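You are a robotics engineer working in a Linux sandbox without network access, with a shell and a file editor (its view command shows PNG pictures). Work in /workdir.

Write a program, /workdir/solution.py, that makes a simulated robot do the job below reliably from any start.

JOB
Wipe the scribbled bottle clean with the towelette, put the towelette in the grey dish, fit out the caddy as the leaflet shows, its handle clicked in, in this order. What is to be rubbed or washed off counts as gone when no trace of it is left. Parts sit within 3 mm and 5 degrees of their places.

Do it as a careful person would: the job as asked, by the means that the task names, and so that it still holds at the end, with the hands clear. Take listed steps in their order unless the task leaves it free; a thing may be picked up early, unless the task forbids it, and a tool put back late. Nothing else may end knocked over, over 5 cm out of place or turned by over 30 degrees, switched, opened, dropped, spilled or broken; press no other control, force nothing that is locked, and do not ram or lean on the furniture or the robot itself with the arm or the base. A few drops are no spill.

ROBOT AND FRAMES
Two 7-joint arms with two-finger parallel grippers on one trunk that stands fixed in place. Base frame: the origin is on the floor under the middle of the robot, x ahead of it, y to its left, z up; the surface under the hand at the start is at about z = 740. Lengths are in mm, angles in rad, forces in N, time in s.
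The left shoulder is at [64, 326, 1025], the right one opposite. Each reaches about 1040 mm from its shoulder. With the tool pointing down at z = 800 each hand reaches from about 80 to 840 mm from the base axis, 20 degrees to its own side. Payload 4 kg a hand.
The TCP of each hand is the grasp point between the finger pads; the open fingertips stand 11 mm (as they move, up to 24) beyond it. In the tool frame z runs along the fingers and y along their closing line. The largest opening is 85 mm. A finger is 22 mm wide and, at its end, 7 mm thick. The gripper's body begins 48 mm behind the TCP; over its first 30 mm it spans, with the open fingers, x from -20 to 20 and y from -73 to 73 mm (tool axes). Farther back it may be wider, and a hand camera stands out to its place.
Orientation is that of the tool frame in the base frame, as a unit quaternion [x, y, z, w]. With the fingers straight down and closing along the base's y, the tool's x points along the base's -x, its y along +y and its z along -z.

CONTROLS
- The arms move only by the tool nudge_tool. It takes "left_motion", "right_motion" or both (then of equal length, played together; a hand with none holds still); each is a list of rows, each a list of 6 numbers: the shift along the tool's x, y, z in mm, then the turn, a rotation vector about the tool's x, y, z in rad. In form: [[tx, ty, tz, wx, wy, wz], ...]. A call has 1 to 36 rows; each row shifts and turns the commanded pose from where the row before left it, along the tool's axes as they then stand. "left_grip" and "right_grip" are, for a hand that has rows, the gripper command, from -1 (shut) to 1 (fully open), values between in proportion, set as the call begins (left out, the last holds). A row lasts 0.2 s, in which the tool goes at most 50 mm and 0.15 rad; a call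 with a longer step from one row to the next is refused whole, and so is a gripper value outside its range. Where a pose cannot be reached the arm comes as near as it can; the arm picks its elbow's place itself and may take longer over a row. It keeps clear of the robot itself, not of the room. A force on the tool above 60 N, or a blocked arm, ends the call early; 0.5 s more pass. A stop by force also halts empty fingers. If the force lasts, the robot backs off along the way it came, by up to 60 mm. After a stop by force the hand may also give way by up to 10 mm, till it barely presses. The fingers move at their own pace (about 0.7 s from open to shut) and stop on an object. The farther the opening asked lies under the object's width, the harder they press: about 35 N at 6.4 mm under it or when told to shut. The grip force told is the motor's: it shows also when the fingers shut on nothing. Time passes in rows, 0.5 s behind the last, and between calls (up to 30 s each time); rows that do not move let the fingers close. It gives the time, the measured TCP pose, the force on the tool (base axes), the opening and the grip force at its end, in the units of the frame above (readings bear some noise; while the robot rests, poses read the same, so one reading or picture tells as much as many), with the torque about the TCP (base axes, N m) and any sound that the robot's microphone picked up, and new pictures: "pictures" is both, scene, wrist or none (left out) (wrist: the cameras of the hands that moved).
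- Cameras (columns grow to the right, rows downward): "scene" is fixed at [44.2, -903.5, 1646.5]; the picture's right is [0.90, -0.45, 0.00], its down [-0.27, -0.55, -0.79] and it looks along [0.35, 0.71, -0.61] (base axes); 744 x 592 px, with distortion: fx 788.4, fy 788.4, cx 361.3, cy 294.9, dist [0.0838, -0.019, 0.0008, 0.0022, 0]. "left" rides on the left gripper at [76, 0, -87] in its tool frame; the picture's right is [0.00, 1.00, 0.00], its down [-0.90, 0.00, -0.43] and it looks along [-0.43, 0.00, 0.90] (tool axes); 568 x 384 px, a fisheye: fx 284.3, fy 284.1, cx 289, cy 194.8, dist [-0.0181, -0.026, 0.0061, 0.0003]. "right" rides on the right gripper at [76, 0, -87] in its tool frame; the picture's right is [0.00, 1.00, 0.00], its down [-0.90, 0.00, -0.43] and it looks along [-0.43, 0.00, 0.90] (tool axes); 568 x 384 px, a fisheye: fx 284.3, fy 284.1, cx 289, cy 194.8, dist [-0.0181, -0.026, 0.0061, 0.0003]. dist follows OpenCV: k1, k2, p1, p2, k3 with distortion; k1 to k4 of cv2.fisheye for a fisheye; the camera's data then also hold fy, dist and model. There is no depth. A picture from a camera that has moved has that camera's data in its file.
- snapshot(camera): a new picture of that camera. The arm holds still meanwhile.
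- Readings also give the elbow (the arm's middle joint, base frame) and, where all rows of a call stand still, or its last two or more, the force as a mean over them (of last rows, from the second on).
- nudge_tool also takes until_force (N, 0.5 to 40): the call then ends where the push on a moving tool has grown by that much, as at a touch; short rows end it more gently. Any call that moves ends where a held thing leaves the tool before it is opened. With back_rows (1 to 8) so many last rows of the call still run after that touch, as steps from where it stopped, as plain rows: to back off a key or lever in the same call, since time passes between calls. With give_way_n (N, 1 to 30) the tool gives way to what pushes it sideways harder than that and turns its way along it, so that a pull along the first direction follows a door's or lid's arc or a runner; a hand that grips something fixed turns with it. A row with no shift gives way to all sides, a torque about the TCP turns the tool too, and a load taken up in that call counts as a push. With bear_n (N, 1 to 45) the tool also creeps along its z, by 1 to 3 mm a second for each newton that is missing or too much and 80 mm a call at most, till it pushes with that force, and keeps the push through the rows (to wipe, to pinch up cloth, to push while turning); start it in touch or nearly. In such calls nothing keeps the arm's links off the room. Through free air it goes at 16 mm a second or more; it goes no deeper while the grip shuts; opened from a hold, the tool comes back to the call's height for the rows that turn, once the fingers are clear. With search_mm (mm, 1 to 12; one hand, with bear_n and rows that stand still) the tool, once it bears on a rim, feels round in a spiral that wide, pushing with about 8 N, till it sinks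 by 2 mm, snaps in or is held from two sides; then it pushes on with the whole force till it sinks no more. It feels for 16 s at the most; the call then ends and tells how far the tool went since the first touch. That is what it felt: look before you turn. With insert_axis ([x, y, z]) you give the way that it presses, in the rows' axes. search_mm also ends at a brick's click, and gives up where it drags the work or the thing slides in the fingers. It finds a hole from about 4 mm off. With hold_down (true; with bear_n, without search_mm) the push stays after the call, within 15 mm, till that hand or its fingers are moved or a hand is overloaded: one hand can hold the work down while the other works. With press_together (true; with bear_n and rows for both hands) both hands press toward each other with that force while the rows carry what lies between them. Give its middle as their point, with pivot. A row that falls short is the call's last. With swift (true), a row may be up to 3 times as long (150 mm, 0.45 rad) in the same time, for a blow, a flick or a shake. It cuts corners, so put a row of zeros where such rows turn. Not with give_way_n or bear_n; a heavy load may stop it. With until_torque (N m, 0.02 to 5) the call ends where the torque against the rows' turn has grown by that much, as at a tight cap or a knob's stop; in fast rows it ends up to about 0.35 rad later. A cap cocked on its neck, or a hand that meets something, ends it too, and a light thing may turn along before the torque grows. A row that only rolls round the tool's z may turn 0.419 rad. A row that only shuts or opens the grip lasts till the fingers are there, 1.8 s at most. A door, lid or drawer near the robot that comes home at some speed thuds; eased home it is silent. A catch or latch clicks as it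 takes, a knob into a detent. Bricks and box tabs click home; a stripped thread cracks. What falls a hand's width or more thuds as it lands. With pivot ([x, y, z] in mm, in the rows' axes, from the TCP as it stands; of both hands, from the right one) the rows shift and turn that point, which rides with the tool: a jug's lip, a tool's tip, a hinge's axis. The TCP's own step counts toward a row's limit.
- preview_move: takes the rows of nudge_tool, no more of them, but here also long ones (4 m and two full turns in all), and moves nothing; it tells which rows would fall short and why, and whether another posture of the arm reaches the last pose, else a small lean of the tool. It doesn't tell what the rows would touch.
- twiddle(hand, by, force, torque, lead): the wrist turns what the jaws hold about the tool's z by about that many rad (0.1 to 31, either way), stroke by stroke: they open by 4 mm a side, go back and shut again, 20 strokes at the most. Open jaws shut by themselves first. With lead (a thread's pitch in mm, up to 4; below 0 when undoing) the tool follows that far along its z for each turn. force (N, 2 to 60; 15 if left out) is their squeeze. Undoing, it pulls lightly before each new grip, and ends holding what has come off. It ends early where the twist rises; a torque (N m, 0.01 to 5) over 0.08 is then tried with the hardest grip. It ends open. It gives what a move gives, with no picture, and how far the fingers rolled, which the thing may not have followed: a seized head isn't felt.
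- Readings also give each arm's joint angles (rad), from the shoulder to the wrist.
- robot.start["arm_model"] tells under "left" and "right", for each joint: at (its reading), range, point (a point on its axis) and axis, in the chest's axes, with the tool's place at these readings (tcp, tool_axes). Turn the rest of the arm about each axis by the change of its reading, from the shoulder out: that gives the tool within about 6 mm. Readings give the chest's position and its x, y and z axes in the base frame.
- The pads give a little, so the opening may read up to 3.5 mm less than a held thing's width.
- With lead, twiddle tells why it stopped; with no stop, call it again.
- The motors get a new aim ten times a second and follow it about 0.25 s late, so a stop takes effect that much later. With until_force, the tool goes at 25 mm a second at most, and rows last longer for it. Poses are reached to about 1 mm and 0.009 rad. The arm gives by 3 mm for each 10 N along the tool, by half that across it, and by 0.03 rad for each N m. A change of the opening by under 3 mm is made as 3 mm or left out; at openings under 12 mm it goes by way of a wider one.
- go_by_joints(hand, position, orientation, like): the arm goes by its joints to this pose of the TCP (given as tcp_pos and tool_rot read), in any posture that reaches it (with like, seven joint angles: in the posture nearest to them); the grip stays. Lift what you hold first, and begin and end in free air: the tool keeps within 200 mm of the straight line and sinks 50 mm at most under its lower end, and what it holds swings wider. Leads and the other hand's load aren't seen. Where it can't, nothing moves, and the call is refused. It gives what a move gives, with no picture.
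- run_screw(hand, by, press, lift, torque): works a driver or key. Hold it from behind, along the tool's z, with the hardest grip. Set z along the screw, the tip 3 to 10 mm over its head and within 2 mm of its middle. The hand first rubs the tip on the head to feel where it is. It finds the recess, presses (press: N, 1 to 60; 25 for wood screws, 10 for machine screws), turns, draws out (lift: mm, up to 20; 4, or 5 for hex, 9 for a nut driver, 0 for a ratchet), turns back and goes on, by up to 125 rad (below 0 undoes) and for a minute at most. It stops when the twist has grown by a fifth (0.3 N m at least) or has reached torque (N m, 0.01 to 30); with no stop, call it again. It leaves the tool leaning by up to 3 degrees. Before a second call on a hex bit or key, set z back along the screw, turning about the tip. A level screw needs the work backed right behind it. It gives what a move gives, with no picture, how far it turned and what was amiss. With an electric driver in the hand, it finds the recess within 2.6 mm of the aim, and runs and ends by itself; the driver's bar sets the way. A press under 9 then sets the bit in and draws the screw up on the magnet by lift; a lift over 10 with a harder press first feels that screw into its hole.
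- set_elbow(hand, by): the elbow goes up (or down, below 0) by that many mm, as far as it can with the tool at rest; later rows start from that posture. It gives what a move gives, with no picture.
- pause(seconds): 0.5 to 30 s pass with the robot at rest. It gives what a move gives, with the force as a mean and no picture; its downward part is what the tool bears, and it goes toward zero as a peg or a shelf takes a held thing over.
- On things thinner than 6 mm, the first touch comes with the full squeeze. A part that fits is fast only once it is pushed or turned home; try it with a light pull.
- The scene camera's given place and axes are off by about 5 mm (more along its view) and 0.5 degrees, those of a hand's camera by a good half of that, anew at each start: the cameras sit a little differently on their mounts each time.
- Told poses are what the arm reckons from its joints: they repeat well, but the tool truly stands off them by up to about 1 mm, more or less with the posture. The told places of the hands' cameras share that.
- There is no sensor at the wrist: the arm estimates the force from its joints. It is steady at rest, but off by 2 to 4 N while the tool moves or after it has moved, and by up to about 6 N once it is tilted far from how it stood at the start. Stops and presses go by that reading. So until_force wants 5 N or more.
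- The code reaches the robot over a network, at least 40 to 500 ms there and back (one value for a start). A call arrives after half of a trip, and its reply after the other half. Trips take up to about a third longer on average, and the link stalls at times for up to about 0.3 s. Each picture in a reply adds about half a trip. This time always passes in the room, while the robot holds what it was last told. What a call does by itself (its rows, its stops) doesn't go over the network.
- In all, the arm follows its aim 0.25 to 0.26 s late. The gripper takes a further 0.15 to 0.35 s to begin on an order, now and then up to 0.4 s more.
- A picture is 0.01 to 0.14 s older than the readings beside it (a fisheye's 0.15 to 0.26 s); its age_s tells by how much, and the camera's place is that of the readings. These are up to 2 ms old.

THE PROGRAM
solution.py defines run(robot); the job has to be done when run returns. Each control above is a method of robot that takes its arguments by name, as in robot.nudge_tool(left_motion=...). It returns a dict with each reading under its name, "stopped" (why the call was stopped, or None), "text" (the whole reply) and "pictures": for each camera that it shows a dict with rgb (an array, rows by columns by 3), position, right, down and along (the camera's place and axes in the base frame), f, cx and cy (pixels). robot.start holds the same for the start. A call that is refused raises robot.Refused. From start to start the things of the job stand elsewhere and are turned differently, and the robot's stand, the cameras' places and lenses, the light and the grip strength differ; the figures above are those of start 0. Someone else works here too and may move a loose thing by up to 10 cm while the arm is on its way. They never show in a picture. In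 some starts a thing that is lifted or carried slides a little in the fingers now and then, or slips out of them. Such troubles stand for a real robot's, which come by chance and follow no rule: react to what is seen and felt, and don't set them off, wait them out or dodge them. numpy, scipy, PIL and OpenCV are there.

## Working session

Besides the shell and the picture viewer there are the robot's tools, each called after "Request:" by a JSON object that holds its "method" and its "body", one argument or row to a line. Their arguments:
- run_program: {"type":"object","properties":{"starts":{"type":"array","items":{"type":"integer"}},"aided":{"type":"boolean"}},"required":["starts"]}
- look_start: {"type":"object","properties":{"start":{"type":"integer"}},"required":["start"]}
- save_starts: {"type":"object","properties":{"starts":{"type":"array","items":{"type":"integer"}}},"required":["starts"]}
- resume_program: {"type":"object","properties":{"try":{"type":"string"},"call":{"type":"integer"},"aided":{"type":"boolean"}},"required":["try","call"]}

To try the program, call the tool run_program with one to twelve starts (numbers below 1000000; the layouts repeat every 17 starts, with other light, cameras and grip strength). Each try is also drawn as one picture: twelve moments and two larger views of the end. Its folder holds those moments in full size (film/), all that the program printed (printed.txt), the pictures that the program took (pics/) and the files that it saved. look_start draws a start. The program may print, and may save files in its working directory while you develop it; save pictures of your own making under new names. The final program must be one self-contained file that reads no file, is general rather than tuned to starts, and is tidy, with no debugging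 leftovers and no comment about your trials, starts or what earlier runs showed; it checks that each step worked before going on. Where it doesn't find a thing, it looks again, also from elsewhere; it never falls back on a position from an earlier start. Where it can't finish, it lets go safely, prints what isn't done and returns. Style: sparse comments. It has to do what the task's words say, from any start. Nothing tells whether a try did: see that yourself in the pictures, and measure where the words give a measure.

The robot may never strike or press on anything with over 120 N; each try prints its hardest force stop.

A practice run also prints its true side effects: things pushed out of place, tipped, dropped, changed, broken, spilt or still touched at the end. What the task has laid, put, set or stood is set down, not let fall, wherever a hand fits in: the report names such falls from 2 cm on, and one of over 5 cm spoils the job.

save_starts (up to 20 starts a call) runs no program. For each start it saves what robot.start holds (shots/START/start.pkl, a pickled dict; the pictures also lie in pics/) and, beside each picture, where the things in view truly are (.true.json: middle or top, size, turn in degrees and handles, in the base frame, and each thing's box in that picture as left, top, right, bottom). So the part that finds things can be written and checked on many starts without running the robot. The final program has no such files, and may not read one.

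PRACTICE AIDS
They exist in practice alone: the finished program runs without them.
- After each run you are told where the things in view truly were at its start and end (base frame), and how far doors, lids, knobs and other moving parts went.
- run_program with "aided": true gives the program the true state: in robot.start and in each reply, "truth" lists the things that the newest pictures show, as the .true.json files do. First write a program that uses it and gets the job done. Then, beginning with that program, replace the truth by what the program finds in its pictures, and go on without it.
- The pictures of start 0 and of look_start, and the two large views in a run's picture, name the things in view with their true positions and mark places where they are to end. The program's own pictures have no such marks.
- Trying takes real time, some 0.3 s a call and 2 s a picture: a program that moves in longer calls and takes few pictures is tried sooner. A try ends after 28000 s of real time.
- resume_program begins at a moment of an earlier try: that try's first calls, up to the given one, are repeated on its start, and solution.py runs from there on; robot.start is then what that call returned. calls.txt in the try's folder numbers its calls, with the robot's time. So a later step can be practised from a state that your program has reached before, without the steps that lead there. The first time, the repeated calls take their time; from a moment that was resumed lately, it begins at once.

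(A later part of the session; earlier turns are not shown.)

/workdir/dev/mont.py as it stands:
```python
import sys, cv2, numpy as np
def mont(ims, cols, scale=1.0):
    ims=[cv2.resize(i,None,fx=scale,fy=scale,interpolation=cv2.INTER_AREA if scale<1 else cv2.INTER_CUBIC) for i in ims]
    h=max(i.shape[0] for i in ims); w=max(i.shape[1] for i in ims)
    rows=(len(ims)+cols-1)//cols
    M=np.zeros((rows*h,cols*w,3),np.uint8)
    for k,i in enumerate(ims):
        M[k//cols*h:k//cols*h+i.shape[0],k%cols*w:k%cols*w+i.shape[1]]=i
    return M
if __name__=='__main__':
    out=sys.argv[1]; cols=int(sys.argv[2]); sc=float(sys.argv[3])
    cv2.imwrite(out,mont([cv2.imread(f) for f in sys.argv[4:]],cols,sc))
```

```bash
cd /workdir/dev; cat src/55_handling.py src/70_fitting.py src/80_main.py
```

```text
# ---------------------------------------------------------------- taking and putting

class Handler(Planner):
    """Takes things and sets them down, and gets the hands out of trouble."""

    def observe(self, hand):
        view = self.look(hand)
        for thing in self.things:
            if thing.doubted:
                raise Trouble(f'the {thing.name} is not where it was')
        return view

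    def take(self, hand, thing, grasp):
        """Closes the fingers on a thing, which may be in the other hand, and lifts it if it is not."""
        giver, lift = self.holder(thing), self.lift_of(thing)
        back = shift(0, 0, -grasp.run_in)
        grasp.failures += 0.5
        for _ in range(3):
            hand.travel(thing.pose @ grasp.pose @ back, grasp.opening)
            self.observe(hand)
            if giver:
                self.check_grasp(giver)
            else:
                self.track(thing, 4)
            tool = thing.pose @ grasp.pose
            if gap(tool @ back, hand.aim)[0] < 5:
                break
        grasp.failures += 0.5
        way = run_in(tool, grasp.run_in)
        room = hand.room(way, grasp.opening, ignore=(thing,), apart=0.0 if giver else None).min()
        if room < -0.8 or hand.slack(way).min() < 0:
            raise Trouble(f'the fingers do not get round the {thing.name}')
        if giver is None and hand.room(way, grasp.opening, ignore=(thing,)).min() < min(room, 0):
            hand.other.park()
        hand.move(tool @ back)
        hand.settle(tool @ back, 1.0, 0.01, 2)
        blocked = hand.line(tool, speed=0.4, until_force=8) and gap(hand.at, tool)[0] > 5
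        if not blocked:
            self.close_on(hand, grasp)
        if blocked or abs(hand.opening - grasp.width + 1) > min(5.5, 0.4 * grasp.width):
            hand.grip(grasp.opening)
            hand.line(hand.aim @ back, speed=0.5)
            if giver is None:
                self.doubt(thing, self.count)
            raise Trouble(f'the {thing.name} was not met as expected')
        grasp.failures -= 1
        hand.load, hand.hold, hand.grasp, hand.pinch = thing, grasp, grasp.pose, hand.opening
        for group in (self.waiting, self.fitted):
            if thing in group:
                group.remove(thing)
        if giver:
            self.release(giver)
        thing.moved(hand.at @ inverse(hand.grasp), self.count, IN_HAND)
        if giver is None:
            hand.move(raised(hand.aim, lift), speed=0.4)
        hand.insist()

    @staticmethod
    def close_on(hand, grasp):
        """Fingers that reach for something flat slide along the table as they close."""
        tips = hand_balls(grasp.width)
        low = (carry(hand.aim, tips[:, :3])[:, 2] - tips[:, 3]).min() - TABLE
        if low < 2.5 and hand.aim[2, 2] < -0.8:
            hand.send([hand.aim] * 5, bear_n=5)
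            hand.send([hand.aim] * 7, 0.0, bear_n=5)
        else:
            hand.grip(0.0)
        if hand.reading('finger_force') < 15:
            hand.send([hand.aim] * 3)

    @staticmethod
    def release(hand):
        hand.load, hand.busy = None, False
        hand.grip(hand.hold.opening)
        if hand.opening < hand.hold.opening - 4:
            hand.send([hand.aim] * 3)
        hand.move(hand.aim @ shift(0, 0, -hand.hold.run_in), speed=0.6)

    def hover(self, hand, place, height, base=None):
        """Brings the load over a place, which may be given in the frame of a base, and returns that place."""
        thing = hand.load
        hand.hold.failures += 1
        pose = place if base is None else base.pose @ place
        for _ in range(3):
            hand.travel(raised(pose, height) @ hand.grasp)
            hand.insist()
            self.observe(hand)
            if base:
                self.track(base, 1)
                pose = base.pose @ place
            self.check_grasp(hand)
            distance, angle = gap(raised(pose, height), thing.pose)
            if distance < 5 and angle < 0.05:
                break
        tools = np.array([raised(pose, dz) @ hand.grasp for dz in (0, height / 2, height)])
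        if hand.slack(tools).min() < 0 or hand.room(tools, hand.opening, apart=None).min() < -1:
            raise Trouble(f'the {thing.name} sits badly in the fingers')
        hand.hold.failures -= 1
        hand.move(tools[-1], speed=0.5)
        return pose

    @staticmethod
    def lower(hand, pose, past, force=6):
        """Lowers the load till it touches, at most so far past a pose. Returns how high over it it then is."""
        hand.line(raised(pose, -past) @ hand.grasp, speed=0.3, until_force=force)
        hand.insist()
        return (hand.at @ inverse(hand.grasp))[2, 3] - pose[2, 3]

    def set_down(self, hand, pose):
        thing = hand.load
        self.hover(hand, pose, TABLE_LIFT + 6)
        if self.lower(hand, pose, 5) > 12:
            hand.move(raised(hand.aim, 20), speed=0.5)
            raise Trouble(f'something is in the way of the {thing.name}')
        thing.moved(pose, self.count, STANDING)
        self.release(hand)
        self.observe(hand)
        self.track(thing)

    def pass_on(self, giver, pose, taken):
        thing = giver.load
        giver.travel(pose @ giver.grasp)
        giver.insist()
        giver.busy = True
        self.observe(giver)
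        self.check_grasp(giver)
        if gap(thing.pose, pose)[1] > 0.1 and giver.slack((pose @ giver.grasp)[None])[0] > 0:
            giver.travel(pose @ giver.grasp)
            self.observe(giver)
        self.take(giver.other, thing, taken)

    def advance(self, thing, move):
        """Makes a planned move. Returns the hand if it now holds the thing fit for the goal."""
        kind, hand, grasp, pose, taken = move
        if hand.load is None:
            self.take(hand, thing, grasp)
        if kind == 'rest':
            self.set_down(hand, pose)
        elif kind == 'pass':
            self.pass_on(hand, pose, taken)
        return hand if kind == 'goal' else None

    def forget_load(self, hand):
        """The load has left the fingers and lies somewhere under them."""
        if hand.load is self.bundle:
            thing, self.towelette.pose = self.towelette, shift(*hand.at[:2, 3], TABLE)
        else:
            thing, hand.load.pose = hand.load, hand.at @ inverse(hand.grasp)
        hand.load = None
        self.doubt(thing, self.count)

    def withdraw(self, hand):
        """Gets a hand out from between things."""
        doubted = [thing for thing in self.things if thing.doubted]
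        low = hand.at[2, 3] < TABLE + 200
        if not low or hand.room(hand.at[None], hand.opening, hand.load, hand.grasp, doubted)[0] > 12 and hand.load:
            return
        ways = [raised(hand.aim, 45)] if hand.load else [hand.aim @ shift(0, 0, -70), raised(hand.aim, 60)]
        for goal in ways:
            if hand.slack(goal[None])[0] > 0 and hand.room(goal[None], hand.opening, ignore=doubted, apart=0.0)[0] > 0:
                hand.line(goal, speed=0.5)
                return

    def recover(self):
        for hand in self.hands:
            hand.busy = False
            if hand.load is not None and not hand.holding():
                self.forget_load(hand)
        for hand in self.hands:
            self.withdraw(hand)
            hand.mind_elbow()
            if hand.load is not None and hand.astray:
                self.unload(hand)

    def unload(self, hand):
        """Lowers whatever is in the fingers onto an open place till it touches, and lets go."""
        thing = hand.load
        drop = (carry(hand.aim @ inverse(hand.grasp), thing.balls[:, :3])[:, 2] - thing.balls[:, 3]).min() - TABLE
        middle = carry(hand.aim @ inverse(hand.grasp), thing.middle)
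        for spot, _ in self.free_spots(thing):
            goal = shift(*spot - middle[:2], 60 - drop) @ hand.aim
            if hand.slack(np.array([goal, raised(goal, -70)])).min() > 0:
                try:
                    hand.travel(goal)
                except NoWay:
                    continue
                break
        hand.line(raised(hand.aim, TABLE + 12 - hand.aim[2, 3]), speed=0.4, until_force=6)
        self.forget_load(hand)
        hand.astray = False
        self.release(hand)


# ---------------------------------------------------------------- fitting out the caddy

CADDY_FLOOR, HANDLE_SEAT, LUG_TOP = 3.8, 52.0, 70.0
HANDLE_LIFT = LUG_TOP - HANDLE_SEAT + 9


class Fitter(Wiper):
    """Fits out the caddy in the leaflet's order: dividers, back row, front row, handle."""

    def __init__(self, robot):
        super().__init__(robot)
        self.order = [*self.dividers, *self.bottles, self.handle]
        self.places = {}
        self.clicked = False

    def lay_out(self):
        """The places in the caddy's frame, with the front row toward the robot."""
        front = np.eye(4) if self.caddy.pose[:2, 1] @ self.caddy.pose[:2, 3] > 0 else FLIP
        places = [shift(0, 0, CADDY_FLOOR), *(upright(x, 0, CADDY_FLOOR, math.pi / 2) for x in (38, -38)),
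                  *(shift(x, y, CADDY_FLOOR) for y in (35.2, -35.2) for x in (-76.3, 0, 76.3)),
                  shift(0, 0, HANDLE_SEAT)]
        for thing, place in zip(self.order, places):
            turns = 1 if thing is self.bottles[1] else 16 if thing.round else 2
            self.places[thing] = [front @ place @ turn(0, 0, 2 * math.pi * k / turns) for k in range(turns)]

    def misfit(self, thing):
        """How far a thing is from its place, in mm and rad."""
        local = inverse(self.caddy.pose) @ thing.pose
        place = min(self.places[thing], key=lambda place: gap(place, local)[1])
        angle = tilt_of(local) if thing.round else gap(place, local)[1]
        return np.linalg.norm(carry(local, thing.middle) - carry(place, thing.middle)), angle

    def sits_well(self, thing, share=1.0):
        distance, angle = self.misfit(thing)
        return distance < 2.2 * share and angle < 0.06 * share

    def read_label(self, thing):
        """Turns the model of the hair oil so that its label is where the pictures show it."""
        angles = np.radians(np.arange(0, 360, 2))
        normals = np.c_[np.sin(angles), -np.cos(angles), 0 * angles]
        band = 19 * normals + np.arange(42, 70, 2)[:, None, None] * UP
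        label = np.where(np.abs(wrap(angles[:, None] - angles)) < math.radians(55), 1, -1)

        def turned(views):
            votes = np.zeros(len(angles))
            for sight in self.sights(thing, views):
                square = sight.skin(thing.pose, band, normals)[1]
                chances = View.match[sight.view.code(*sight.view.project(carry(thing.pose, band))[:2])]
                votes += (np.maximum(square - 0.15, 0) * (chances[..., CREAM] - chances[..., GREEN])).sum(0)
            angle = wrap(angles[ndimage.gaussian_filter1d(label @ votes, 1.5, mode='wrap').argmax()])
            thing.pose = thing.pose @ turn(0, 0, angle)
            return abs(angle)

        turned(self.views_of(thing))
        views = []
        for _ in range(3):
            points = carry(thing.pose, [(0, -21, 45), (-17, -13, 55), (17, -13, 55), (0, -21, 70)])
            views.append(self.peek(points, 190, (0.5, 0.75, 1.0), yaw_of(thing.pose) - math.pi / 2))
            self.track(thing)
            if turned(views) < 0.6:
                break
        thing.front_known = True

    def next_thing(self):
        """What is in a hand or astray in the caddy comes first."""
        open_ = [thing for thing in self.order if thing not in self.fitted]
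        urgent = [thing for thing in open_ if self.holder(thing)]
        urgent += [thing for thing in open_[::-1] if thing not in self.waiting and self.over_caddy(thing)]
        return (urgent + open_ + [None])[0]

    def fit_out(self):
        """One move toward the finished caddy; tells whether it is finished."""
        thing = self.next_thing()
        if thing is None:
            return self.clicked or self.press_handle()
        held = self.holder(thing)
        if not held and self.over_caddy(thing) and self.sits_well(thing, 2.5) and self.inspect(thing):
            return False
        if thing is self.bottles[1] and not thing.front_known:
            if held or tilt_of(thing.pose) > 0.1 or self.over_caddy(thing):
                self.stand_up(thing)
            else:
                self.read_label(thing)
        elif thing is self.handle and not held and not self.review():
            pass
        else:
            goals = [(self.caddy.pose @ place, 0.0) for place in self.places[thing]]
            move = self.plan(thing, goals, HANDLE_LIFT if thing is self.handle else CADDY_LIFT, SEAT)
            place = inverse(self.caddy.pose) @ move[3]
            hand = self.advance(thing, move)
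            if hand:
                (self.seat_handle if thing is self.handle else self.seat)(hand, place)
        return False

    def inspect(self, thing):
        """Measures a thing in the caddy from two new sides, and counts it as fitted if it sits well."""
        views = []
        for _ in range(2):
            top = carry(thing.pose, thing.middle * (1, 1, 1.8))
            views.append(self.peek(top, 210, (1.2, 0.95), unlike=views, ignore=(thing,)))
        self.track(self.caddy, 2)
        self.track(thing, 2)
        if self.sits_well(thing):
            self.fitted.append(thing)
        return thing in self.fitted

    def review(self):
        """Measures all the toiletries once more; tells whether they sit well."""
        views = []
        for _ in range(2):
            views.append(self.peek(carry(self.caddy.pose, (0, 0, 100)), 230, (1.25, 1.1), unlike=views,
                                   ignore=(self.caddy, *self.fitted)))
        self.track(self.caddy, 2)
        for thing in self.bottles:
            self.track(thing, 2)
            if not self.sits_well(thing, 1.15):
                self.fitted.remove(thing)
        return all(thing in self.fitted for thing in self.bottles)

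    def seat(self, hand, place):
        """Lowers a divider into its channels or a toiletry into its compartment."""
        thing = hand.load
        pose = self.hover(hand, place, CADDY_LIFT, self.caddy)
        for height in (73.0,) if thing in self.dividers else (40.0, 7.0):
            hand.line(raised(pose, height) @ hand.grasp, speed=0.3, until_force=7)
            hand.insist()
            if gap(hand.aim, raised(pose, height) @ hand.grasp)[0] > 3:
                break
            hand.settle(raised(pose, height) @ hand.grasp, 0.6, 0.005, 3)
        high = self.lower(hand, pose, 5, 7)
        if thing in self.dividers and high < 55:
            hand.send([hand.aim] * (5 if high < 3 else 12), bear_n=12 if high < 3 else 18)
            high = (hand.at @ inverse(hand.grasp))[2, 3] - pose[2, 3]
        if high > 14:
            hand.hold.failures += 0.5
            hand.move(raised(pose, CADDY_LIFT) @ hand.grasp, speed=0.4)
            raise Trouble(f'the {thing.name} did not go in')
        thing.moved(pose, self.count, IN_CADDY if thing in self.dividers else STANDING)
        self.release(hand)
        self.observe(hand)
        self.track(self.caddy, 1)
        if thing in self.dividers and high < 2:
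            thing.pose = self.caddy.pose @ place
        else:
            self.track(thing, 1)
        if self.sits_well(thing, 0.8) and (high < 2 or thing in self.bottles):
            self.fitted.append(thing)

    def seat_handle(self, hand, place):
        """The other hand's camera guides the pins into the lugs."""
        handle, caddy = self.handle, self.caddy
        pose = self.hover(hand, place, HANDLE_LIFT + 6, caddy)
        hand.settle(raised(pose, HANDLE_LIFT) @ hand.grasp)
        hand.busy, views = True, [self.observe(hand)]
        for x in (124.5, -124.5):
            points = carry(caddy.pose, [(x, 0, LUG_TOP + dz) for dz in (2, 15, 30)])
            views.append(self.peek(points, 170, (0.55, 0.8, 1.05), unlike=views[1:], ignore=(handle,)))
        self.track(caddy, 3)
        self.check_grasp(hand)
        hand.busy, pose = False, caddy.pose @ place
        hand.line(raised(pose, HANDLE_LIFT - 4) @ hand.grasp, speed=0.3)
        hand.settle(raised(pose, HANDLE_LIFT - 4) @ hand.grasp, 0.45, 0.004, 6)
        high = self.lower(hand, pose, 4, 8)
        if 12 < high < 22:
            hand.send([hand.aim] * 3, bear_n=10, search_mm=4, insert_axis=(-hand.aim[2, :3]).tolist())
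            hand.aim = hand.at
            high = (hand.at @ inverse(hand.grasp))[2, 3] - pose[2, 3]
        if high > 9:
            hand.hold.failures += 0.3
            hand.move(raised(pose, HANDLE_LIFT + 6) @ hand.grasp, speed=0.4)
            raise Trouble('the handle did not go in')
        self.sounds = []
        for force in (20, 30):
            if not self.heard_click():
                hand.send([hand.aim] * 7, bear_n=force, insert_axis=(-hand.aim[2, :3]).tolist())
        self.clicked = self.heard_click()
        handle.moved(pose, self.count, IN_CADDY)
        self.fitted.append(handle)
        self.release(hand)

    def heard_click(self):
        return any(word in sound for sound in self.sounds for word in ('snap', 'click'))

    def press_handle(self):
        """Presses on the bar with shut fingertips until the handle clicks."""
        handle = self.handle
        self.fitted.remove(handle)
        if not self.inspect(handle):
            return False
        self.sounds = []
        for x in (0, 75, -75):
            top = carry(handle.pose, (x, 0, 138.5))
            options = [(hand, hanging(top, yaw_of(handle.pose) + yaw, lean * handle.pose[:3, 0])
                        @ shift(0, 0, -tip_reach(0)))
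                       for lean in (0, 0.15, -0.15) for hand in self.hands for yaw in (math.pi / 2, -math.pi / 2)]
            hand, tool = max(options, key=lambda option: min(option[0].slack(raised(option[1], 30)[None])[0], 0.15))
            hand.travel(raised(tool, 30), 0.0)
            hand.line(raised(tool, -6), speed=0.3, until_force=6)
            for force in (35, 45):
                if not self.heard_click():
                    hand.send([hand.aim] * 8, bear_n=force, insert_axis=(-hand.aim[2, :3]).tolist())
            hand.move(raised(tool, 45), speed=0.5)
            if self.heard_click():
                self.clicked = True
                return True
        raise GiveUp('the handle was not heard to click in')


# ---------------------------------------------------------------- the job

class Job(Fitter):
    def persist(self, step, moves):
        """Repeats a step until it tells that it is done, and puts right what goes wrong on the way."""
        troubled = False
        for _ in range(moves):
            try:
                if troubled:
                    self.recover()
                self.clear_doubts()
                troubled = False
                if step():
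                    return
            except Trouble as trouble:
                print(f'Trying again: {trouble}')
                troubled = True
        raise GiveUp('it did not work after many tries')

    def look_round(self):
        self.survey()
        self.lay_out()
        return True

    def put_bottle_down(self):
        """Stands the wiped bottle up where it can be taken for the caddy later."""
        thing = self.scribbled
        if self.holder(thing):
            self.stand_up(thing)
        return not self.holder(thing)

    def let_go(self):
        """Puts down whatever is held, and takes the hands away."""
        self.recover()
        for hand in self.hands:
            if hand.load is self.bundle:
                self.lay_towelette_aside()
            elif hand.load is not None:
                self.unload(hand)
        for hand in self.hands:
            if not hand.parked:
                hand.park()
        return True

    def work(self):
        steps = [('finding the things', self.look_round, 3),
                 ('wiping the bottle', self.wipe, 40),
                 ('putting the bottle down', self.put_bottle_down, 8),
                 ('putting the towelette in the dish', self.put_towelette_away, 14),
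                 ('fitting out the caddy', self.fit_out, 120)]
        for thing in self.order:
            thing.grasps = grasps_of(thing)
        try:
            while steps:
                self.persist(*steps[0][1:])
                steps.pop(0)
        except GiveUp as reason:
            print(f'Not done: {"; ".join(step[0] for step in steps)} ({reason}).')
        else:
            print('The job is done.')
        for _ in range(3):
            try:
                return self.let_go()
            except Trouble as trouble:
                print(f'The hands are not clear yet: {trouble}')


def run(robot):
    Job(robot).work()
```

```bash
cd /workdir/dev; cat src/60_wiping.py; cat devlog.py hook.py nowipe.py build.sh
```

```text
# ---------------------------------------------------------------- wiping

SLOPE = math.radians(30)
LANES, STROKE = (-11.0, -4.0, 4.0, 11.0), (32.0, 88.0)
CLOTH_PINCH = 3.0


def wiper(bottle_pose, x, z, height, spin):
    """The tool pose with the fingertips so high over a point of the bottle's front."""
    face = frame((x, -16 - height, z), (0, 0, -1), (0, 1, 0))
    return bottle_pose @ face @ turn(0, 0, spin) @ shift(0, 0, -tip_reach(CLOTH_PINCH))


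class Wiper(Handler):
    """The right hand holds the bottle aslant on the table, and the left hand rubs it with the towelette."""

    def __init__(self, robot):
        super().__init__(robot)
        self.passes = 0
        self.spare_passes = 0

    def marked(self, view, pose):
        """The areas of scribble and of print on the front of the bottle, or None if the view does not show it."""
        response, clear = self.sights(self.scribbled, [view])[0].marks(pose)
        if clear[(FACE_Z > STROKE[0]) & (FACE_Z < STROKE[1])].mean() < 0.6:
            return None
        lines = ndimage.binary_opening(response > 0.12, np.ones((2, 2))) / 4
        return lines[FACE_Z > 24].sum(), lines[FACE_Z <= 24].sum()

    def find_scribble(self):
        """Turns the model of the bottle so that its front is the marked side."""
        thing, blank = self.scribbled, []
        for face in sorted((np.eye(4), FLIP), key=lambda face: -(thing.pose @ face)[0, 1]):
            pose = thing.pose @ face
            points = carry(pose, [(x, -18, z) for x in (-12, 12) for z in (10, 45, 85)])
            view = self.peek(points, 200, (0.5, 0.75, 1.0), yaw_of(pose) - math.pi / 2)
            self.track(thing)
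            for side in (np.eye(4), FLIP):
                areas = self.marked(view, thing.pose @ side)
                if areas and sum(areas) > 80:
                    thing.pose, thing.front_known = thing.pose @ side, True
                    return
                blank += [side] if areas else []
        if not blank:
            raise Trouble('the sides of the scribbled bottle cannot be seen')
        thing.pose, thing.front_known = thing.pose @ blank[0] @ FLIP, True

    def wiping_spin(self, pose):
        """How the left hand is best turned for a bottle in this pose, and what that costs."""
        best = np.inf, 0.0
        for spin in (0.0, 0.4, -0.4):
            poses = np.array([wiper(pose, 0, z, height, spin) for z, height in ((32, 0), (88, 0), (20, 90))])
            slack = self.left.slack(poses).min()
            if slack > 0.08:
                room = self.left.room(poses, CLOTH_PINCH, ignore=(self.scribbled, self.towelette), apart=None).min()
                cost = 5 * max(0.25 - slack, 0) + abs(spin) + (max(30 - room, 0) / 15 if room > 12 else np.inf)
                best = min(best, (cost, spin))
        return best

    def stations(self):
        """Poses for wiping, each with a cost that leaves the holding to the right hand."""
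        thing, found = self.scribbled, []
        grasps = np.array([grasp.pose for grasp in thing.grasps if grasp.role == WIPE])
        poses = np.array([upright(x, y, TABLE, yaw) @ turn(SLOPE - math.pi / 2, 0, 0) @ shift(0, -16, 0)
                          for x in range(330, 680, 25) for y in range(-300, 261, 25)
                          for yaw in np.arange(1.3, 4.6, 0.15)])
        slack = np.minimum(self.right.slack(poses @ grasps[0]), self.left.slack(poses @ wiper(np.eye(4), 0, 60, 0, 0)))
        keep = (self.inside_table(poses[:, :3, 3]) > 70) & (slack > 0.1)
        poses, slack = poses[keep], slack[keep]
        points = carry(poses, thing.balls[:, :3]).reshape(-1, 3)
        free = self.distance(points, np.tile(thing.balls[:, 3], len(poses)), (thing, self.towelette), 0.0)
        free = free.reshape(len(poses), -1).min(1)
        costs = np.maximum(70 - free, 0) / 25 + np.maximum(130 - self.inside_table(poses[:, :3, 3]), 0) / 80
        for k in np.argsort(costs + 5 * np.maximum(0.25 - slack, 0) + 0.5 * self.random.random(len(costs))):
            if free[k] > 25 and len(found) < 120:
                cost = costs[k] + self.wiping_spin(poses[k])[0]
                found += [(poses[k], np.array([[np.inf], [cost / 2]]))] if np.isfinite(cost) else []
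        if not found:
            raise NoWay('there is no room for wiping')
        return found

    def wipe(self):
        """One move toward a clean bottle; tells whether it is clean."""
        thing = self.scribbled
        if self.spare_passes:
            return True
        try:
            if not thing.front_known and (self.holder(thing) or tilt_of(thing.pose) > 0.1):
                self.stand_up(thing)
                return False
            if not thing.front_known:
                self.find_scribble()
            move = self.plan(thing, self.stations(), 20.0, WIPE)
        except NoWay:
            if self.left.load is self.bundle:
                self.lay_towelette_aside()
            raise
        if move[0] == 'goal' and self.left.load is None:
            self.take_towelette()
        elif self.advance(thing, move):
            self.prop(move[3])
            self.rub()
        return False

    def prop(self, pose):
        """Rests the foot of the bottle on the table, to bear the rubbing."""
        self.hover(self.right, pose, 20.0)
        if self.lower(self.right, pose, 5) > 12:
            raise Trouble('something is in the way of the bottle')
        self.right.busy = True

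    def scribble_left(self):
        self.right.insist()
        view = self.observe(self.right)
        self.check_grasp(self.right)
        areas = self.marked(view, self.scribbled.pose)
        if areas is None:
            raise Trouble('the front of the bottle is hidden')
        return areas[0]

    def rub(self):
        """Rubs the front lane by lane until no trace shows, and then once more."""
        hand, thing = self.left, self.scribbled
        left = self.scribble_left()
        if left < 20 and not self.passes:
            thing.front_known = False
            raise Trouble('the scribble is not on this side')
        cost, spin = self.wiping_spin(thing.pose)
        while not self.spare_passes:
            if self.passes == 9:
                raise GiveUp('the scribble does not come off')
            pose, lanes = thing.pose, np.array(LANES) + (0, 1.5, -1.5)[self.passes % 3]
            away = wiper(pose, 0, 20, 90, spin)
            hand.travel(away)
            hand.insist()
            hand.move(wiper(pose, lanes[0], 50, 60, spin), wiper(pose, lanes[0], 50, 18, spin), speed=0.4)
            try:
                if not hand.line(wiper(pose, lanes[0], 50, -8, spin), until_force=5):
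                    raise Trouble('the towelette does not meet the bottle')
                for k, x in enumerate(lanes):
                    height = -16 - carry(inverse(pose) @ hand.aim, (0, 0, tip_reach(CLOTH_PINCH)))[1]
                    ends = STROKE[::-1] if k % 2 else STROKE
                    keys = [wiper(pose, x, z, height, spin) for z in (*ends, *ends)]
                    hand.move(*keys, speed=0.3, bear_n=8)
                    self.right.insist()
            finally:
                hand.line(hand.aim @ shift(0, 0, -50), away, speed=0.5)
            hand.insist()
            self.passes += 1
            self.spare_passes += left < 3
            left = self.scribble_left()
            self.spare_passes *= left < 3
        self.right.busy = False

    def stand_up(self, thing):
        """One move toward a bottle that stands on the open table."""
        source = self.source(thing)
        for rests in (thing.rests[:1], thing.rests[1:]):
            carried = self.aside(source, rests)
            if carried:
                _, i, j, berth = carried
                self.advance(thing, ('rest', self.hands[i], source.grasps[j], berth.pose, None))
                return
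        raise NoWay(f'there is no way to stand the {thing.name} up')

    def cloth_pose(self, point, yaw, period, opening, height):
        """The left tool over a point, with the fingertips so high and turned by yaw, as far as that matters."""
        poses = np.array([hanging((*point[:2], TABLE + height + tip_reach(opening)), yaw + k * period, lean)
                          for lean in [(0, 0, 0)] + [s * np.cross(heading(self.left.bearing(point)), UP)
                                                     for s in (0.2, 0.4)]
                          for k in range(round(2 * math.pi / period))])
        slack = np.minimum(self.left.slack(poses), self.left.slack(raised(poses, 120)))
        room = self.left.room(raised(poses, 12), opening, ignore=(self.towelette,), apart=None)
        costs = 5 * np.maximum(0.3 - slack, 0) + np.maximum(12 - room, 0) / 5 + 20 * (1 + poses[:, 2, 2])
        costs[(slack < 0.02) | (room < 2)] = np.inf
        return poses[costs.argmin()] if np.isfinite(costs.min()) else None

    def take_towelette(self):
        """Pinches a fold up in the middle of the towelette."""
        hand, cloth = self.left, self.towelette
        for looked in (False, True):
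            tool = self.cloth_pose(cloth.centre, yaw_of(cloth.pose), math.pi / 2, 50, 7)
            if tool is None:
                tool = self.cloth_pose(cloth.centre, 0.0, math.pi / 8, 50, 7)
            if tool is None:
                raise NoWay('the towelette is out of reach')
            hand.travel(raised(tool, 130), 50.0)
            if not looked:
                middle = self.cloth_heap(cloth.pose, [self.observe(hand)])
                if middle is None:
                    self.doubt(cloth, self.count - 1)
                    raise Trouble('the towelette is not where it was')
                cloth.pose = upright(*middle[:2], TABLE, yaw_of(cloth.pose))
        hand.move(raised(tool, 20))
        hand.line(tool, speed=0.3, until_force=6)
        hand.send([hand.aim] * 5, bear_n=6)
        hand.send([hand.aim] * 7, 0.0, bear_n=6)
        hand.line(raised(hand.aim, 120), speed=0.6)
        if hand.opening < 0.7:
            self.doubt(cloth, self.count)
            raise Trouble('the towelette was not caught')
        hand.load, hand.pinch, cloth.pose = self.bundle, min(hand.opening, 2.0), None
        hand.grasp = shift(0, 0, 52 + tip_reach(CLOTH_PINCH)) @ DOWN

    def drop_towelette(self, tool, floor):
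        """Lowers the towelette to the tool pose, lets go and looks at it."""
        hand = self.left
        hand.move(raised(tool, 40), speed=0.5)
        hand.line(tool, speed=0.3, until_force=8)
        hand.insist()
        hand.load = None
        hand.grip(50.0)
        self.towelette.moved(upright(*tool[:2, 3], floor, yaw_of(tool @ DOWN)), self.count, STANDING)
        hand.move(raised(tool, 140), speed=0.5)

    def lay_towelette_aside(self):
        for spot, _ in self.free_spots(self.towelette):
            tool = self.cloth_pose(spot, 0.0, math.pi / 4, CLOTH_PINCH, 8)
            if tool is not None:
                self.left.travel(raised(tool, 100))
                self.drop_towelette(tool, TABLE)
                return

    def put_towelette_away(self):
        """One move toward the towelette in the dish; tells whether it lies there."""
        hand, dish = self.left, self.dish
        if hand.load is None:
            if self.towelette_in_dish():
                return True
            self.take_towelette()
        for looked in (False, True):
            tool = self.cloth_pose(dish.centre, yaw_of(dish.pose), math.pi, CLOTH_PINCH, 11)
            if tool is None:
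                tool = self.cloth_pose(dish.centre, yaw_of(dish.pose), math.pi / 4, CLOTH_PINCH, 11)
            if tool is None:
                raise NoWay('the dish is out of reach')
            hand.travel(raised(tool, 100 if looked else 170))
            hand.insist()
            if not looked:
                self.observe(hand)
                self.track(dish, 1)
        self.drop_towelette(tool, TABLE + 3)
        return False

    def towelette_in_dish(self):
        """Whether something bright covers the floor of the dish and nothing pale hangs over its rim."""
        dish, cloth = self.dish, self.towelette
        if np.linalg.norm(cloth.centre[:2] - dish.centre[:2]) > 70:
            return False
        view = self.peek(dish.centre, 270, (1.5, 1.3), ignore=(cloth, dish))
        dish.doubted = cloth.doubted = False
        self.track(dish, 1)
        x, y = np.meshgrid(np.arange(-124, 125, 2.0), np.arange(-102, 103, 2.0))
        points = np.dstack([x, y, np.full(x.shape, 22.0)])
        outside = box_distance(points, column(94.4, 72.2, -50, 90, 14))
        sight = Sight(view, dish, [thing for thing in self.things if thing not in (dish, cloth)])
        rgb, shown = sight.skin(dish.pose, points, UP)
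        u, v, _ = view.project(carry(dish.pose, points))
        pale = (View.match[view.code(u, v), PALE] > 0.5) & (coarse(sight.trust, u, v) > 0.5) & (shown > 0)
        spilling = ndimage.binary_opening(pale & (outside > 4) & (outside < 24), np.ones((3, 3))).sum() * 4
        levels = rgb[(outside < -14) & (shown > 0), 1]
        covered = len(levels) and (levels > 1.22 * np.percentile(levels, 20)).mean() > 0.12
        return bool(covered) and spilling < 120


# ---- development tracing (never in the final file)
_DEPTH = [0]
def _truth(job):
    out = getattr(job, '_truth', {}); job._truth = out; k = 0
    names = {'scribbled bottle':'conditioner bottle','hair oil bottle':'hair oil','bath foam bottle':'bath foam','hand cream tube':'hand cream','deodorant stick':'deodorant','talc shaker':'talc','carrying handle':'handle','toiletry caddy':'caddy','grey dish':'dish','divider stand':'stand'}
    seen = {}
    for t in job.reply.get('truth', []):
        if 'centre' in t: seen.setdefault(names.get(t['name'], t['name']), []).append(t)
    return seen
def _err(job, thing):
    if thing.pose is None: return 'none'
    c = thing.centre; s = f'{c.round()} y{math.degrees(yaw_of(thing.pose)):.0f} t{math.degrees(tilt_of(thing.pose)):.0f}'
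    ts = _truth(job).get('short divider' if 'short' in thing.name else thing.name)
    if ts:
        t = min(ts, key=lambda t: np.linalg.norm(c-t['centre']))
        s += f" ERR {(c-t['centre']).round(1)} {wrap(math.degrees(yaw_of(thing.pose))-t.get('yaw',0), 360 if 'oil' in thing.name else 180):.1f} t{t.get('tilt')}"
    return s
def _short(a):
    if isinstance(a, Thing): return a.name
    if isinstance(a, Hand): return a.side
    if isinstance(a, Grasp): return f'<{a.role} c{a.cost:.1f} w{a.width:.0f}>'
    if isinstance(a, np.ndarray): return f'{a[:3,3].round()}' if a.shape == (4, 4) else 'arr'
    if isinstance(a, (tuple, list)): return '(' + ' '.join(_short(x) for x in a[:5]) + ')' if len(a) < 6 else 'list'
    if isinstance(a, View): return f'view{a.number}'
    if isinstance(a, float): return f'{a:.2f}'
    return str(a)[:20]
def _p(*a): print(' '.join(' '.join(map(str, a)).split()).replace('[ ', '[').replace('. ', ' ').replace('.]', ']').join((' '*(len(a[0])-len(a[0].lstrip())), '')))
def _trace(name, after=None, enter=True):
    f = getattr(Job, name); static = isinstance(next(c.__dict__[name] for c in Job.__mro__ if name in c.__dict__), staticmethod)
    def g(job, *a, **k):
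        head = f"{' '*_DEPTH[0]}[{len(job.robot.log)}] {name} {' '.join(_short(x) for x in a if isinstance(x, (Thing, Hand, Grasp)))}"
        if enter: print(head)
        _snap(job, name+' '+' '.join(x.name for x in a if isinstance(x, Thing)))
        _DEPTH[0] += 1; note = job.robot.note; job.robot.note = name+' '+' '.join(x.name for x in a if isinstance(x, Thing))
        try:
            r = f(*a, **k) if static else f(job, *a, **k)
        except Exception as e:
            if not enter: print(head, 'RAISED', e)
            raise
        finally:
            _DEPTH[0] -= 1; job.robot.note = note
        if after or not enter: (print if name == 'survey' else _p)(head if not enter else '  '*_DEPTH[0]+'=', '->', after(job, r, *a) if after else _short(r))
        return r
    setattr(Job, name, g)
for _n in ('take', 'set_down', 'pass_on', 'seat', 'seat_handle', 'press_handle', 'recover', 'unload', 'take_towelette', 'drop_towelette', 'rub', 'let_go'): _trace(_n)
for _n in ('plan', 'lower', 'marked', 'towelette_in_dish', 'inspect', 'review'): _trace(_n, enter=False)
_trace('survey', lambda j, r: '\n    '+'\n    '.join(t.name+' '+_err(j, t) for t in j.things))
_trace('track', lambda j, r, t, *a: _err(j, t)+(' misfit %.1f %.1f' % (j.misfit(t)[0], math.degrees(j.misfit(t)[1])) if t in j.places and j.over_caddy(t) else ''), False)
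_trace('check_grasp', lambda j, r, h: _err(j, h.load)+f' slid {(inverse(h.grasp) @ h.hold.pose)[:3,3].round(1)} {np.degrees(rotvec(inverse(h.grasp) @ h.hold.pose)).round(1)}', False)
_trace('locate', lambda j, r, t: _err(j, t)+(' LOOSE' if t.play is LOOSE else ''))
_trace('hunt', lambda j, r, *a: f'{_short(r[0])} {r[2]}', False)
_trace('read_label', lambda j, r, t: _err(j, t))
_trace('find_scribble', lambda j, r: _err(j, j.scribbled))
_trace('doubt', lambda j, r, *a: '', False)
_trace('close_on', lambda j, r, h, g: f'{h.opening} {h.reading("finger_force")} {h.force}', False)
def _snap(job, label):
    name = lambda t: t and t.name
    plays = {id(v): k for k, v in globals().items() if k in ('STANDING', 'IN_SLOT', 'IN_CADDY', 'IN_HAND', 'LOOSE')}
    job.robot.snaps.append((len(job.robot.log), label, dict(
        things={t.name: (t.pose, t.since, plays.get(id(t.play)), t.doubted, t.front_known) for t in job.things},
        hands={h.side: (h.aim, name(h.load), h.grasp, h.hold and dict(h.hold.__dict__), h.pinch, h.busy) for h in job.hands},
        cams={s: (c.correction, c.gain) for s, c in job.cameras.items()}, views=[v.number for v in job.views], count=job.count,
        waiting=[t.name for t in job.waiting], fitted=[t.name for t in job.fitted], walls=list(job.walls), table=job.table_sides,
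        places={t.name: p for t, p in job.places.items()})))
_add_view = Job.add_view
def _av(job, camera, picture, tcp, balls):
    v = _add_view(job, camera, picture, tcp, balls)
    job.robot.shots[v.number] = (len(job.robot.log)-1, [s for s, c in job.cameras.items() if c is camera][0], tcp, balls, v.gain)
    _snap(job, f'view {v.number}'); return v
Job.add_view = _av
for _n in ('peek', 'tour'):
    def _w(f, n):
        def g(job, *a, **k):
            _snap(job, n); return f(job, *a, **k)
        return g
    setattr(Job, _n, _w(getattr(Job, _n), _n))
_travel = Hand.travel
def _tv(hand, goal, *a, **k):
    try:
        return _travel(hand, goal, *a, **k)
    except NoWay as e:
        _snap(hand.cell, 'noway'); hand.cell.robot.snaps[-1][2]['goal'] = (hand.side, goal); print('   NOWAY', len(hand.cell.robot.log), e, hand.at[:3, 3].round(), goal[:3, 3].round()); raise
Hand.travel = _tv

# ---- development logging
import pickle as _pickle, time as _time, traceback as _tb
class _Logged:
    def __init__(s, robot):
        s._r = robot; s.Refused = robot.Refused; s.start = robot.start; s.log = []; s.note = ''; s.snaps = []; s.shots = {}
        s._add('start', {}, robot.start)
    def _add(s, name, kw, r):
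        d = {k: v for k, v in r.items() if k not in ('pictures',)}
        d['pictures'] = {c: {k: v for k, v in p.items() if k != 'rgb'} for c, p in r.get('pictures', {}).items()}
        s.log.append((name, kw, d, s.note))
    def __getattr__(s, name):
        f = getattr(s._r, name)
        def g(**kw):
            r = f(**kw); s._add(name, kw, r)
            if len(s.log) % 100 == 0: s.save()
            return r
        return g
    def save(s):
        _pickle.dump(s.log, open('log.pkl', 'wb')); _pickle.dump((s.snaps, s.shots), open('snaps.pkl', 'wb'))
_run = run
def run(robot):
    r = _Logged(robot)
    np.set_printoptions(suppress=True, precision=2, linewidth=200)
    import sys, io
    out = sys.stdout; sys.stdout = open('out.txt', 'w', buffering=1); t0 = _time.time()
    try:
        _run(r)
    except Exception:
        _tb.print_exc(file=sys.stdout)
    finally:
        r.save(); sys.stdout.close(); sys.stdout = out
        print('real', round(_time.time() - t0), 'cpu', round(_time.process_time()), ''.join(open('out.txt').readlines()[-2:])[-300:])
Job.wipe = Job.put_towelette_away = lambda job: True
#!/bin/sh
# build.sh final | dev [patch files]
cd /workdir/dev
if [ "$1" = final ]; then cat src/*.py > ../solution.py; else shift; cat src/*.py devlog.py "$@" hook.py > ../solution.py; fi
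python3 -m py_compile ../solution.py && rm -rf ../__pycache__ && wc -l ../solution.py
```

```bash
cd /workdir/dev; cat lab.py train.py t/tint.py logs.py; ls ../runs | tail -30
```

```text
"""offline helpers: from lab import *"""
import sys, os, glob, pickle, time, types, math
sys.path.insert(0,'/workdir/dev')
import numpy as np, cv2
from logs import load, rgb
from mont import mont
np.set_printoptions(suppress=True, precision=2, linewidth=200)
for _f in sorted(glob.glob('/workdir/dev/src/*.py')):
    exec(compile(open(_f).read(), _f, 'exec'), globals())
NAMES={'scribbled bottle':'conditioner bottle','hair oil bottle':'hair oil','bath foam bottle':'bath foam','hand cream tube':'hand cream','deodorant stick':'deodorant','talc shaker':'talc','carrying handle':'handle','toiletry caddy':'caddy','grey dish':'dish','divider stand':'stand'}
SURVEYS=sorted(os.path.basename(p) for p in glob.glob('/workdir/runs/011_*'))+['006_start6','007_start5','007_start7']
def true_poses(r):
    out={}; k=0
    for t in r.get('truth',[]):
        if 'centre' not in t: continue
        n=NAMES.get(t['name'],t['name'])
        if n=='short divider': n=('second','first')[k]+' '+n; k+=1
        if n=='towelette': out[n]=shift(*t['centre']); continue
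        if 'foot_top_z' not in t or t.get('tilt',0)>3 and n!='leaflet': continue
        out[n]=upright(*t['centre'][:2],t['foot_top_z'][0],math.radians(t['yaw']))
    return out
class Stub:
    def __init__(s,log):
        s.robot=types.SimpleNamespace(start=log[0][2]); s.reply=dict(log[0][2]); s.left,s.right=Hand(s,'left'),Hand(s,'right')
def views_of(run,pick=lambda note:note=='survey'):
    log=load(run); c=Stub(log); cams={}; out=[]; truth={}
    for i,(n,kw,r,note) in enumerate(log):
        c.reply.update(r); truth.update(true_poses(r))
        if not pick(note): continue
        for side,p in r['pictures'].items():
            if side=='scene': continue
            rgb(p); cams.setdefault(side,Camera(p))
            b=[h.balls() for h in (c.left,c.right)]
            v=View(cams[side],p,r[side+'_tcp_pos'],(np.vstack([b[0][0],b[1][0]]),np.r_[b[0][1],b[1][1]]),len(out))
            v.truth=dict(truth); v.side=side; v.note=note; v.call=i; out.append(v)
    return out
def draw(v,things,scale=2,col=(0,255,255),im=None):
    if im is None: im=cv2.resize(np.clip(v.rgb()*1.2,0,255).astype(np.uint8)[...,::-1],None,fx=scale,fy=scale,interpolation=cv2.INTER_CUBIC)
    for t in things:
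        if t.pose is None or not t.parts: continue
        P=Sight(v,t,[o for o in things if o is not t]).edges(t.pose)[0]; u,w,ok=v.project(P)
        for a,b in zip(u[ok],w[ok]): cv2.circle(im,(int(((a+.5)*scale-.5)*8),int(((b+.5)*scale-.5)*8)),6,col,-1,cv2.LINE_AA,3)
    return im
def err(t,T,pose=None):
    D=inverse(T)@(t.pose if pose is None else pose)
    return np.r_[(t.pose if pose is None else pose)[:2,3]-T[:2,3],math.degrees(wrap(yaw_of(D),2*math.pi if t.name in('hair oil','stand','leaflet') else math.pi))*(t.name not in('talc','towelette'))]
_G={}; _RUNS={}
def snaps(run):
    if run not in _RUNS: _RUNS[run]=(load(run),*pickle.load(open(glob.glob('/workdir/runs/*'+run)[0]+'/snaps.pkl','rb')))
    return _RUNS[run]
def restore(run,label='',call=0,nth=0,grasps=False):
    """the Job as it was at the first snapshot at/after call whose label starts so"""
    log,sn,shots=snaps(run); n,lab,S=[s for s in sn if s[0]>=call and s[1].startswith(label)][nth]
    for p in log[0][2]['pictures'].values():
        if p['file']: rgb(p)
    J=Job(types.SimpleNamespace(start=log[0][2])); by={t.name:t for t in (*J.things,J.bundle)}; by[None]=None
    for e in log[:n]: J.reply.update(e[2])
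    for t in J.things:
        t.pose,t.since,pl,t.doubted,t.front_known=S['things'][t.name]; t.play=globals()[pl]
    for t in J.order:
        if grasps and t.name not in _G: _G[t.name]=grasps_of(t)
        t.grasps=_G[t.name] if grasps else [1]
    for h in J.hands:
        h.aim,l,h.grasp,hold,h.pinch,h.busy=S['hands'][h.side]; h.load=by[l]
        if hold: h.hold=Grasp.__new__(Grasp); h.hold.__dict__.update(hold)
    J.waiting=[by[k] for k in S['waiting']]; J.fitted=[by[k] for k in S['fitted']]; J.walls=S['walls']; J.table_sides=S['table']; J.places={by[k]:p for k,p in S['places'].items()}
    for k in S['views']:
        i,side,tcp,balls,gain=shots[k]; p=log[i][2]['pictures'][side]; rgb(p); J.count=k; J.cameras[side].gain=gain
        v=J.add_view(J.cameras[side],p,tcp,balls); v.call=i; v.side=side; v.truth=log[i][2].get('truth'); p.pop('rgb')
    for s,(c,g) in S['cams'].items(): J.cameras[s].correction=c
    for v in J.views:
        if J.table_sides is not None: v.over_table=J.inside_table(v.ground())>6
    J.count=S['count']; J.snap=S; J.n=n; return J
def classes(v,scale=1):
    pal=np.array([(40,90,140),(230,230,230),(200,180,0),(140,0,120),(0,220,240),(20,40,80),(0,140,0),(170,220,240),(170,130,250),(200,60,0),(250,200,160),(0,0,0),(90,120,120)],np.float32)
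    return cv2.resize((View.table[v.codes]@pal).astype(np.uint8),None,fx=scale,fy=scale,interpolation=cv2.INTER_NEAREST)
from lab import *
from scipy.spatial import cKDTree
_init=Thing.__init__
def dense():
    Thing.__init__=lambda s,n,b,p,samples=0:_init(s,n,b,p,2500)
    T={t.name:t for t in (*make_bottles(),make_handle(),make_caddy(),make_dish(),make_leaflet(),make_divider('long divider',113.5),make_divider('short divider0',69.5),make_divider('short divider1',69.5))}
    Thing.__init__=_init; return T
def outline(t,v):
    eye=carry(inverse(t.pose),v.eye); d=unit(eye-t.edge_points); f=(t.edge_faces[...,:3]*d[:,None]).sum(-1)
    k=(f[:,0]*f[:,1]<0)|((f.min(1)>0)&(t.edge_faces[:,0,3]!=t.edge_faces[:,1,3]))
    return carry(t.pose,np.vstack([t.edge_points[k]+s*t.edge_runs[k] for s in (-.33,0,.33)]))
def collect(v,T,S,rng,edge=3.0,n=120):
    im=v.rgb(); live=[t for t in T.values() if t.pose is not None]
    def add(c,u,w,n=n):
        if len(u): k=rng.permutation(len(u))[:n]; S[c].append(im[(w[k]+.5).astype(int),(u[k]+.5).astype(int)])
    def clear(P,skip):
        u,w,ok=v.project(P); d=np.linalg.norm(P-v.eye,axis=1); D=v.robot
        for o in live:
            if o is not skip: D=np.minimum(D,v.depth(o))
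        D=cv2.erode(np.minimum(D,1e5).astype(np.float32),np.ones((3,3)))
        return u,w,ok&(D[(w/4).astype(int),(u/4).astype(int)]>d)
    for t in live:
        P=carry(t.pose,t.points); eye=carry(inverse(t.pose),v.eye); d=unit(eye-t.points)
        u,w,ok=clear(P,t); ok&=(d*t.normals).sum(1)>.2
        ok&=box_hits(eye,-d,t.boxes,-.5,.3)>np.linalg.norm(eye-t.points,axis=1)-8
        a,b,k=v.project(outline(t,v))
        if k.sum()<3 or not ok.any(): continue
        ok&=cKDTree(np.c_[a[k],b[k]]).query(np.c_[u,w])[0]>edge
        px=im[(w+.5).astype(int),(u+.5).astype(int)]
        if t.name=='leaflet': continue
        if t.name=='caddy': ok&=px[:,1]>1.15*px[:,0]
        if 'divider' in t.name: ok&=px[:,0]<1.7*px[:,2]
        for c in set(t.colours): k=ok&(t.colours==c); add(c,u[k],w[k])
    if 'dish' in v.truth:
        dx,dy=v.truth['dish'][:2,3]; tw=v.truth.get('towelette',np.eye(4))[:3,3]
        P=np.c_[rng.uniform(dx-95,dx+330,900),rng.uniform(dy-800,dy+200,900),np.full(900,740.)]
        u,w,ok=clear(P,None); ok&=np.abs(P-tw).max(1)>85; add(WOOD,u[ok],w[ok],300)
        P=tw+rng.uniform(-45,45,(60,3))*(1,1,0); u,w,ok=clear(P,None); add(PALE,u[ok],w[ok])
        P=np.c_[rng.uniform(dx-350,dx-150,300),rng.uniform(dy-800,dy+200,300),np.full(300,740.)]
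        u,w,ok=clear(P,None); px=im[(w+.5).astype(int),(u+.5).astype(int)]; ok&=(px[:,1]>1.25*px[:,2])&(px[:,0]<1.25*px[:,1]); add(FLOOR,u[ok],w[ok])
    m=cv2.erode((v.robot<130).astype(np.uint8),np.ones((7,7)))*v.camera.lit; w,u=np.nonzero(m); px=im[w*4,u*4]; k=px[:,1]<55; add(DARK,u[k]*4.,w[k]*4.,30)
def fit(X,k,rng,nu=12):
    from scipy.cluster.vq import kmeans2
    m,l=kmeans2(X*(1,2,2),k,minit='++',seed=1); m/=(1,2,2); C=[np.cov(X.T)/k]*k; p=np.ones(k)/k
    for it in range(40):
        Q=np.array([np.einsum('ni,ij,nj->n',X-m[j],np.linalg.inv(C[j]),X-m[j]) for j in range(k)])
        L=np.array([p[j]/np.sqrt(np.linalg.det(C[j]))*(1+Q[j]/nu)**(-(nu+3)/2) for j in range(k)])
        R=L/(L.sum(0)+0.3); W=R*(nu+3)/(nu+Q); p=R.sum(1)/R.sum()
        m=W@X/W.sum(1)[:,None]; C=[(W[j][:,None]*(X-m[j])).T@(X-m[j])/R[j].sum()+np.diag([.06,.012,.02])**2 for j in range(k)]
    return p,m,C
CN='WOOD PALE TEAL PURPLE YELLOW BROWN GREEN CREAM PINK BLUE SKY DARK FLOOR'.split()
def write(S,rng):
    K=dict(WOOD=3,PALE=3,TEAL=2,PURPLE=2,YELLOW=2,BROWN=2,GREEN=2,CREAM=1,PINK=2,BLUE=2,SKY=1,DARK=2,FLOOR=1)
    prior=dict(WOOD=5,PALE=2.5,TEAL=2,BROWN=.6,CREAM=.3,SKY=.4,FLOOR=.3,DARK=.7); rows=[]
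    for c,n in enumerate(CN):
        X=colour_features(np.vstack(S[c])); X=X[rng.permutation(len(X))[:20000]]; p,m,C=fit(X,K[n],rng)
        print(n,len(X),np.median(np.vstack(S[c]),0),p,m.round(2).tolist())
        for j in range(K[n]):
            root=np.linalg.cholesky(np.linalg.inv(C[j])[::-1,::-1])[::-1,::-1]
            rows.append(f"    ({n}, {p[j]*prior.get(n,1):.2f}, "+', '.join(f'{x:.3f}' for x in m[j])+', '+', '.join(f'{x:.2f}' for x in root[np.triu_indices(3)])+'),')
    open('/workdir/dev/src/25_palette.py','w').write("\n\n# Colour classes as mixtures: class, weight, mean features, root of the inverse covariance.\nPALETTE = [\n"+'\n'.join(rows)+'\n]\n')
if __name__=='__main__':
    T=dense(); S=[[] for _ in range(13)]; rng=np.random.default_rng(0)
    for run,pick in [(r,lambda n:n=='survey') for r in SURVEYS]+[('008_start16',lambda n:n!=''),('007_start5',lambda n:n.startswith('hover')),('009_start0',lambda n:n.startswith(('hover','placed')))]:
        vs=views_of(run,pick)
        for v in vs:
            if pick('side')==False and v.note=='survey': v.truth=vs[-1].truth
            for n,t in T.items(): t.pose=v.truth.get(n)
            collect(v,T,S,rng)
    pickle.dump(S,open('/tmp/S.pkl','wb')); write(S,rng)
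import sys; sys.path.insert(0,'/workdir/dev')
from train import *
T=dense(); T['first short divider']=T.pop('short divider0'); T['second short divider']=T.pop('short divider1')
for k,t in T.items(): t.name=k
S=[[] for _ in range(13)]; rng=np.random.default_rng(0); C=[]
for run in ('012_start0','012_start2','009_start0'):
    for v in views_of(run,lambda n:True):
        if 'caddy' not in v.truth: continue
        for n,t in T.items():
            t.pose=v.truth.get(n)
            if 'divider' in n and t.pose is not None and (np.abs(carry(inverse(v.truth['caddy']),t.pose[:3,3]))>(60,20,8)).any(): t.pose=None
        S1=[[] for _ in range(13)]; v.truth={}
        keep={n:t for n,t in T.items() if 'divider' in n or n=='caddy'}
        collect(v,keep,S1,rng,2.5,400); S[PALE]+=S1[PALE]; S[TEAL]+=S1[TEAL]
X=colour_features(np.vstack(S[PALE])); Y=colour_features(np.vstack(S[TEAL])); print(len(X),len(Y))
for Z in (X,Y): print(np.percentile(Z,(2,10,25,50,75,90,98),axis=0).T)
im=np.zeros((500,1000,3),np.uint8)
for Z,c in ((Y[:8000],(200,180,0)),(X[:8000],(255,255,255))):
    for z in Z:
        cv2.circle(im,(int(400+z[1]*300),int(500-(z[0]-2)*130)),0,c); cv2.circle(im,(int(750+z[2]*400),int(500-(z[0]-2)*130)),0,c)
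cv2.imwrite('/tmp/a.png',im); pickle.dump((X,Y),open('/tmp/tint.pkl','wb'))
import pickle, glob, cv2, numpy as np, os
def load(run):
    run=glob.glob(f'/workdir/runs/{run:03d}_*')[0] if isinstance(run,int) else glob.glob('/workdir/runs/*'+run)[0] if '/' not in run else run
    log=pickle.load(open(run+'/log.pkl','rb'))
    files={c:sorted(glob.glob(f'{run}/pics/*_{c}.png')) for c in ('left','right','scene')}
    for name,kw,r,note in log:
        for c,p in r['pictures'].items():
            p['file']=files[c].pop(0) if files[c] else None
    return log
def rgb(p):
    if 'rgb' not in p: p['rgb']=np.ascontiguousarray(cv2.imread(p['file'])[...,::-1])
    return p['rgb']
def brief(log,a=0,b=None):
    for i,(name,kw,r,note) in list(enumerate(log))[a:b]:
        h='left' if 'left_motion' in kw or kw.get('hand')=='left' else 'right'
        if h+'_tcp_pos' not in r: print(i,name,note); continue
        print(i,name[:5],h[0],len(kw.get(h+'_motion',[])),{k:(round(v,2) if isinstance(v,float) else v) for k,v in kw.items() if 'motion' not in k and k not in('position','orientation','like','hand')},'t',r['time_s'],r[h+'_tcp_pos'],'F',r[h+'_wrist_force'],'w',r[h+'_opening'],r[h+'_finger_force'],(r['stopped'] or '')[:70],note,[v for k,v in r.items() if 'sound' in k or 'hear' in k] or '')
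if __name__=='__main__':
    import sys
    brief(load(sys.argv[1]),*map(int,sys.argv[2:]))
002_start0
003_start0
004_start0
005_start0
006_start6
007_start5
007_start7
008_start0
008_start16
008_start5
009_start0
009_start5
010_start5
011_start17
011_start18
011_start19
011_start20
011_start21
011_start25
011_start26
011_start27
011_start28
011_start29
011_start30
011_start31
012_start0
012_start1
012_start2
012_start3
```

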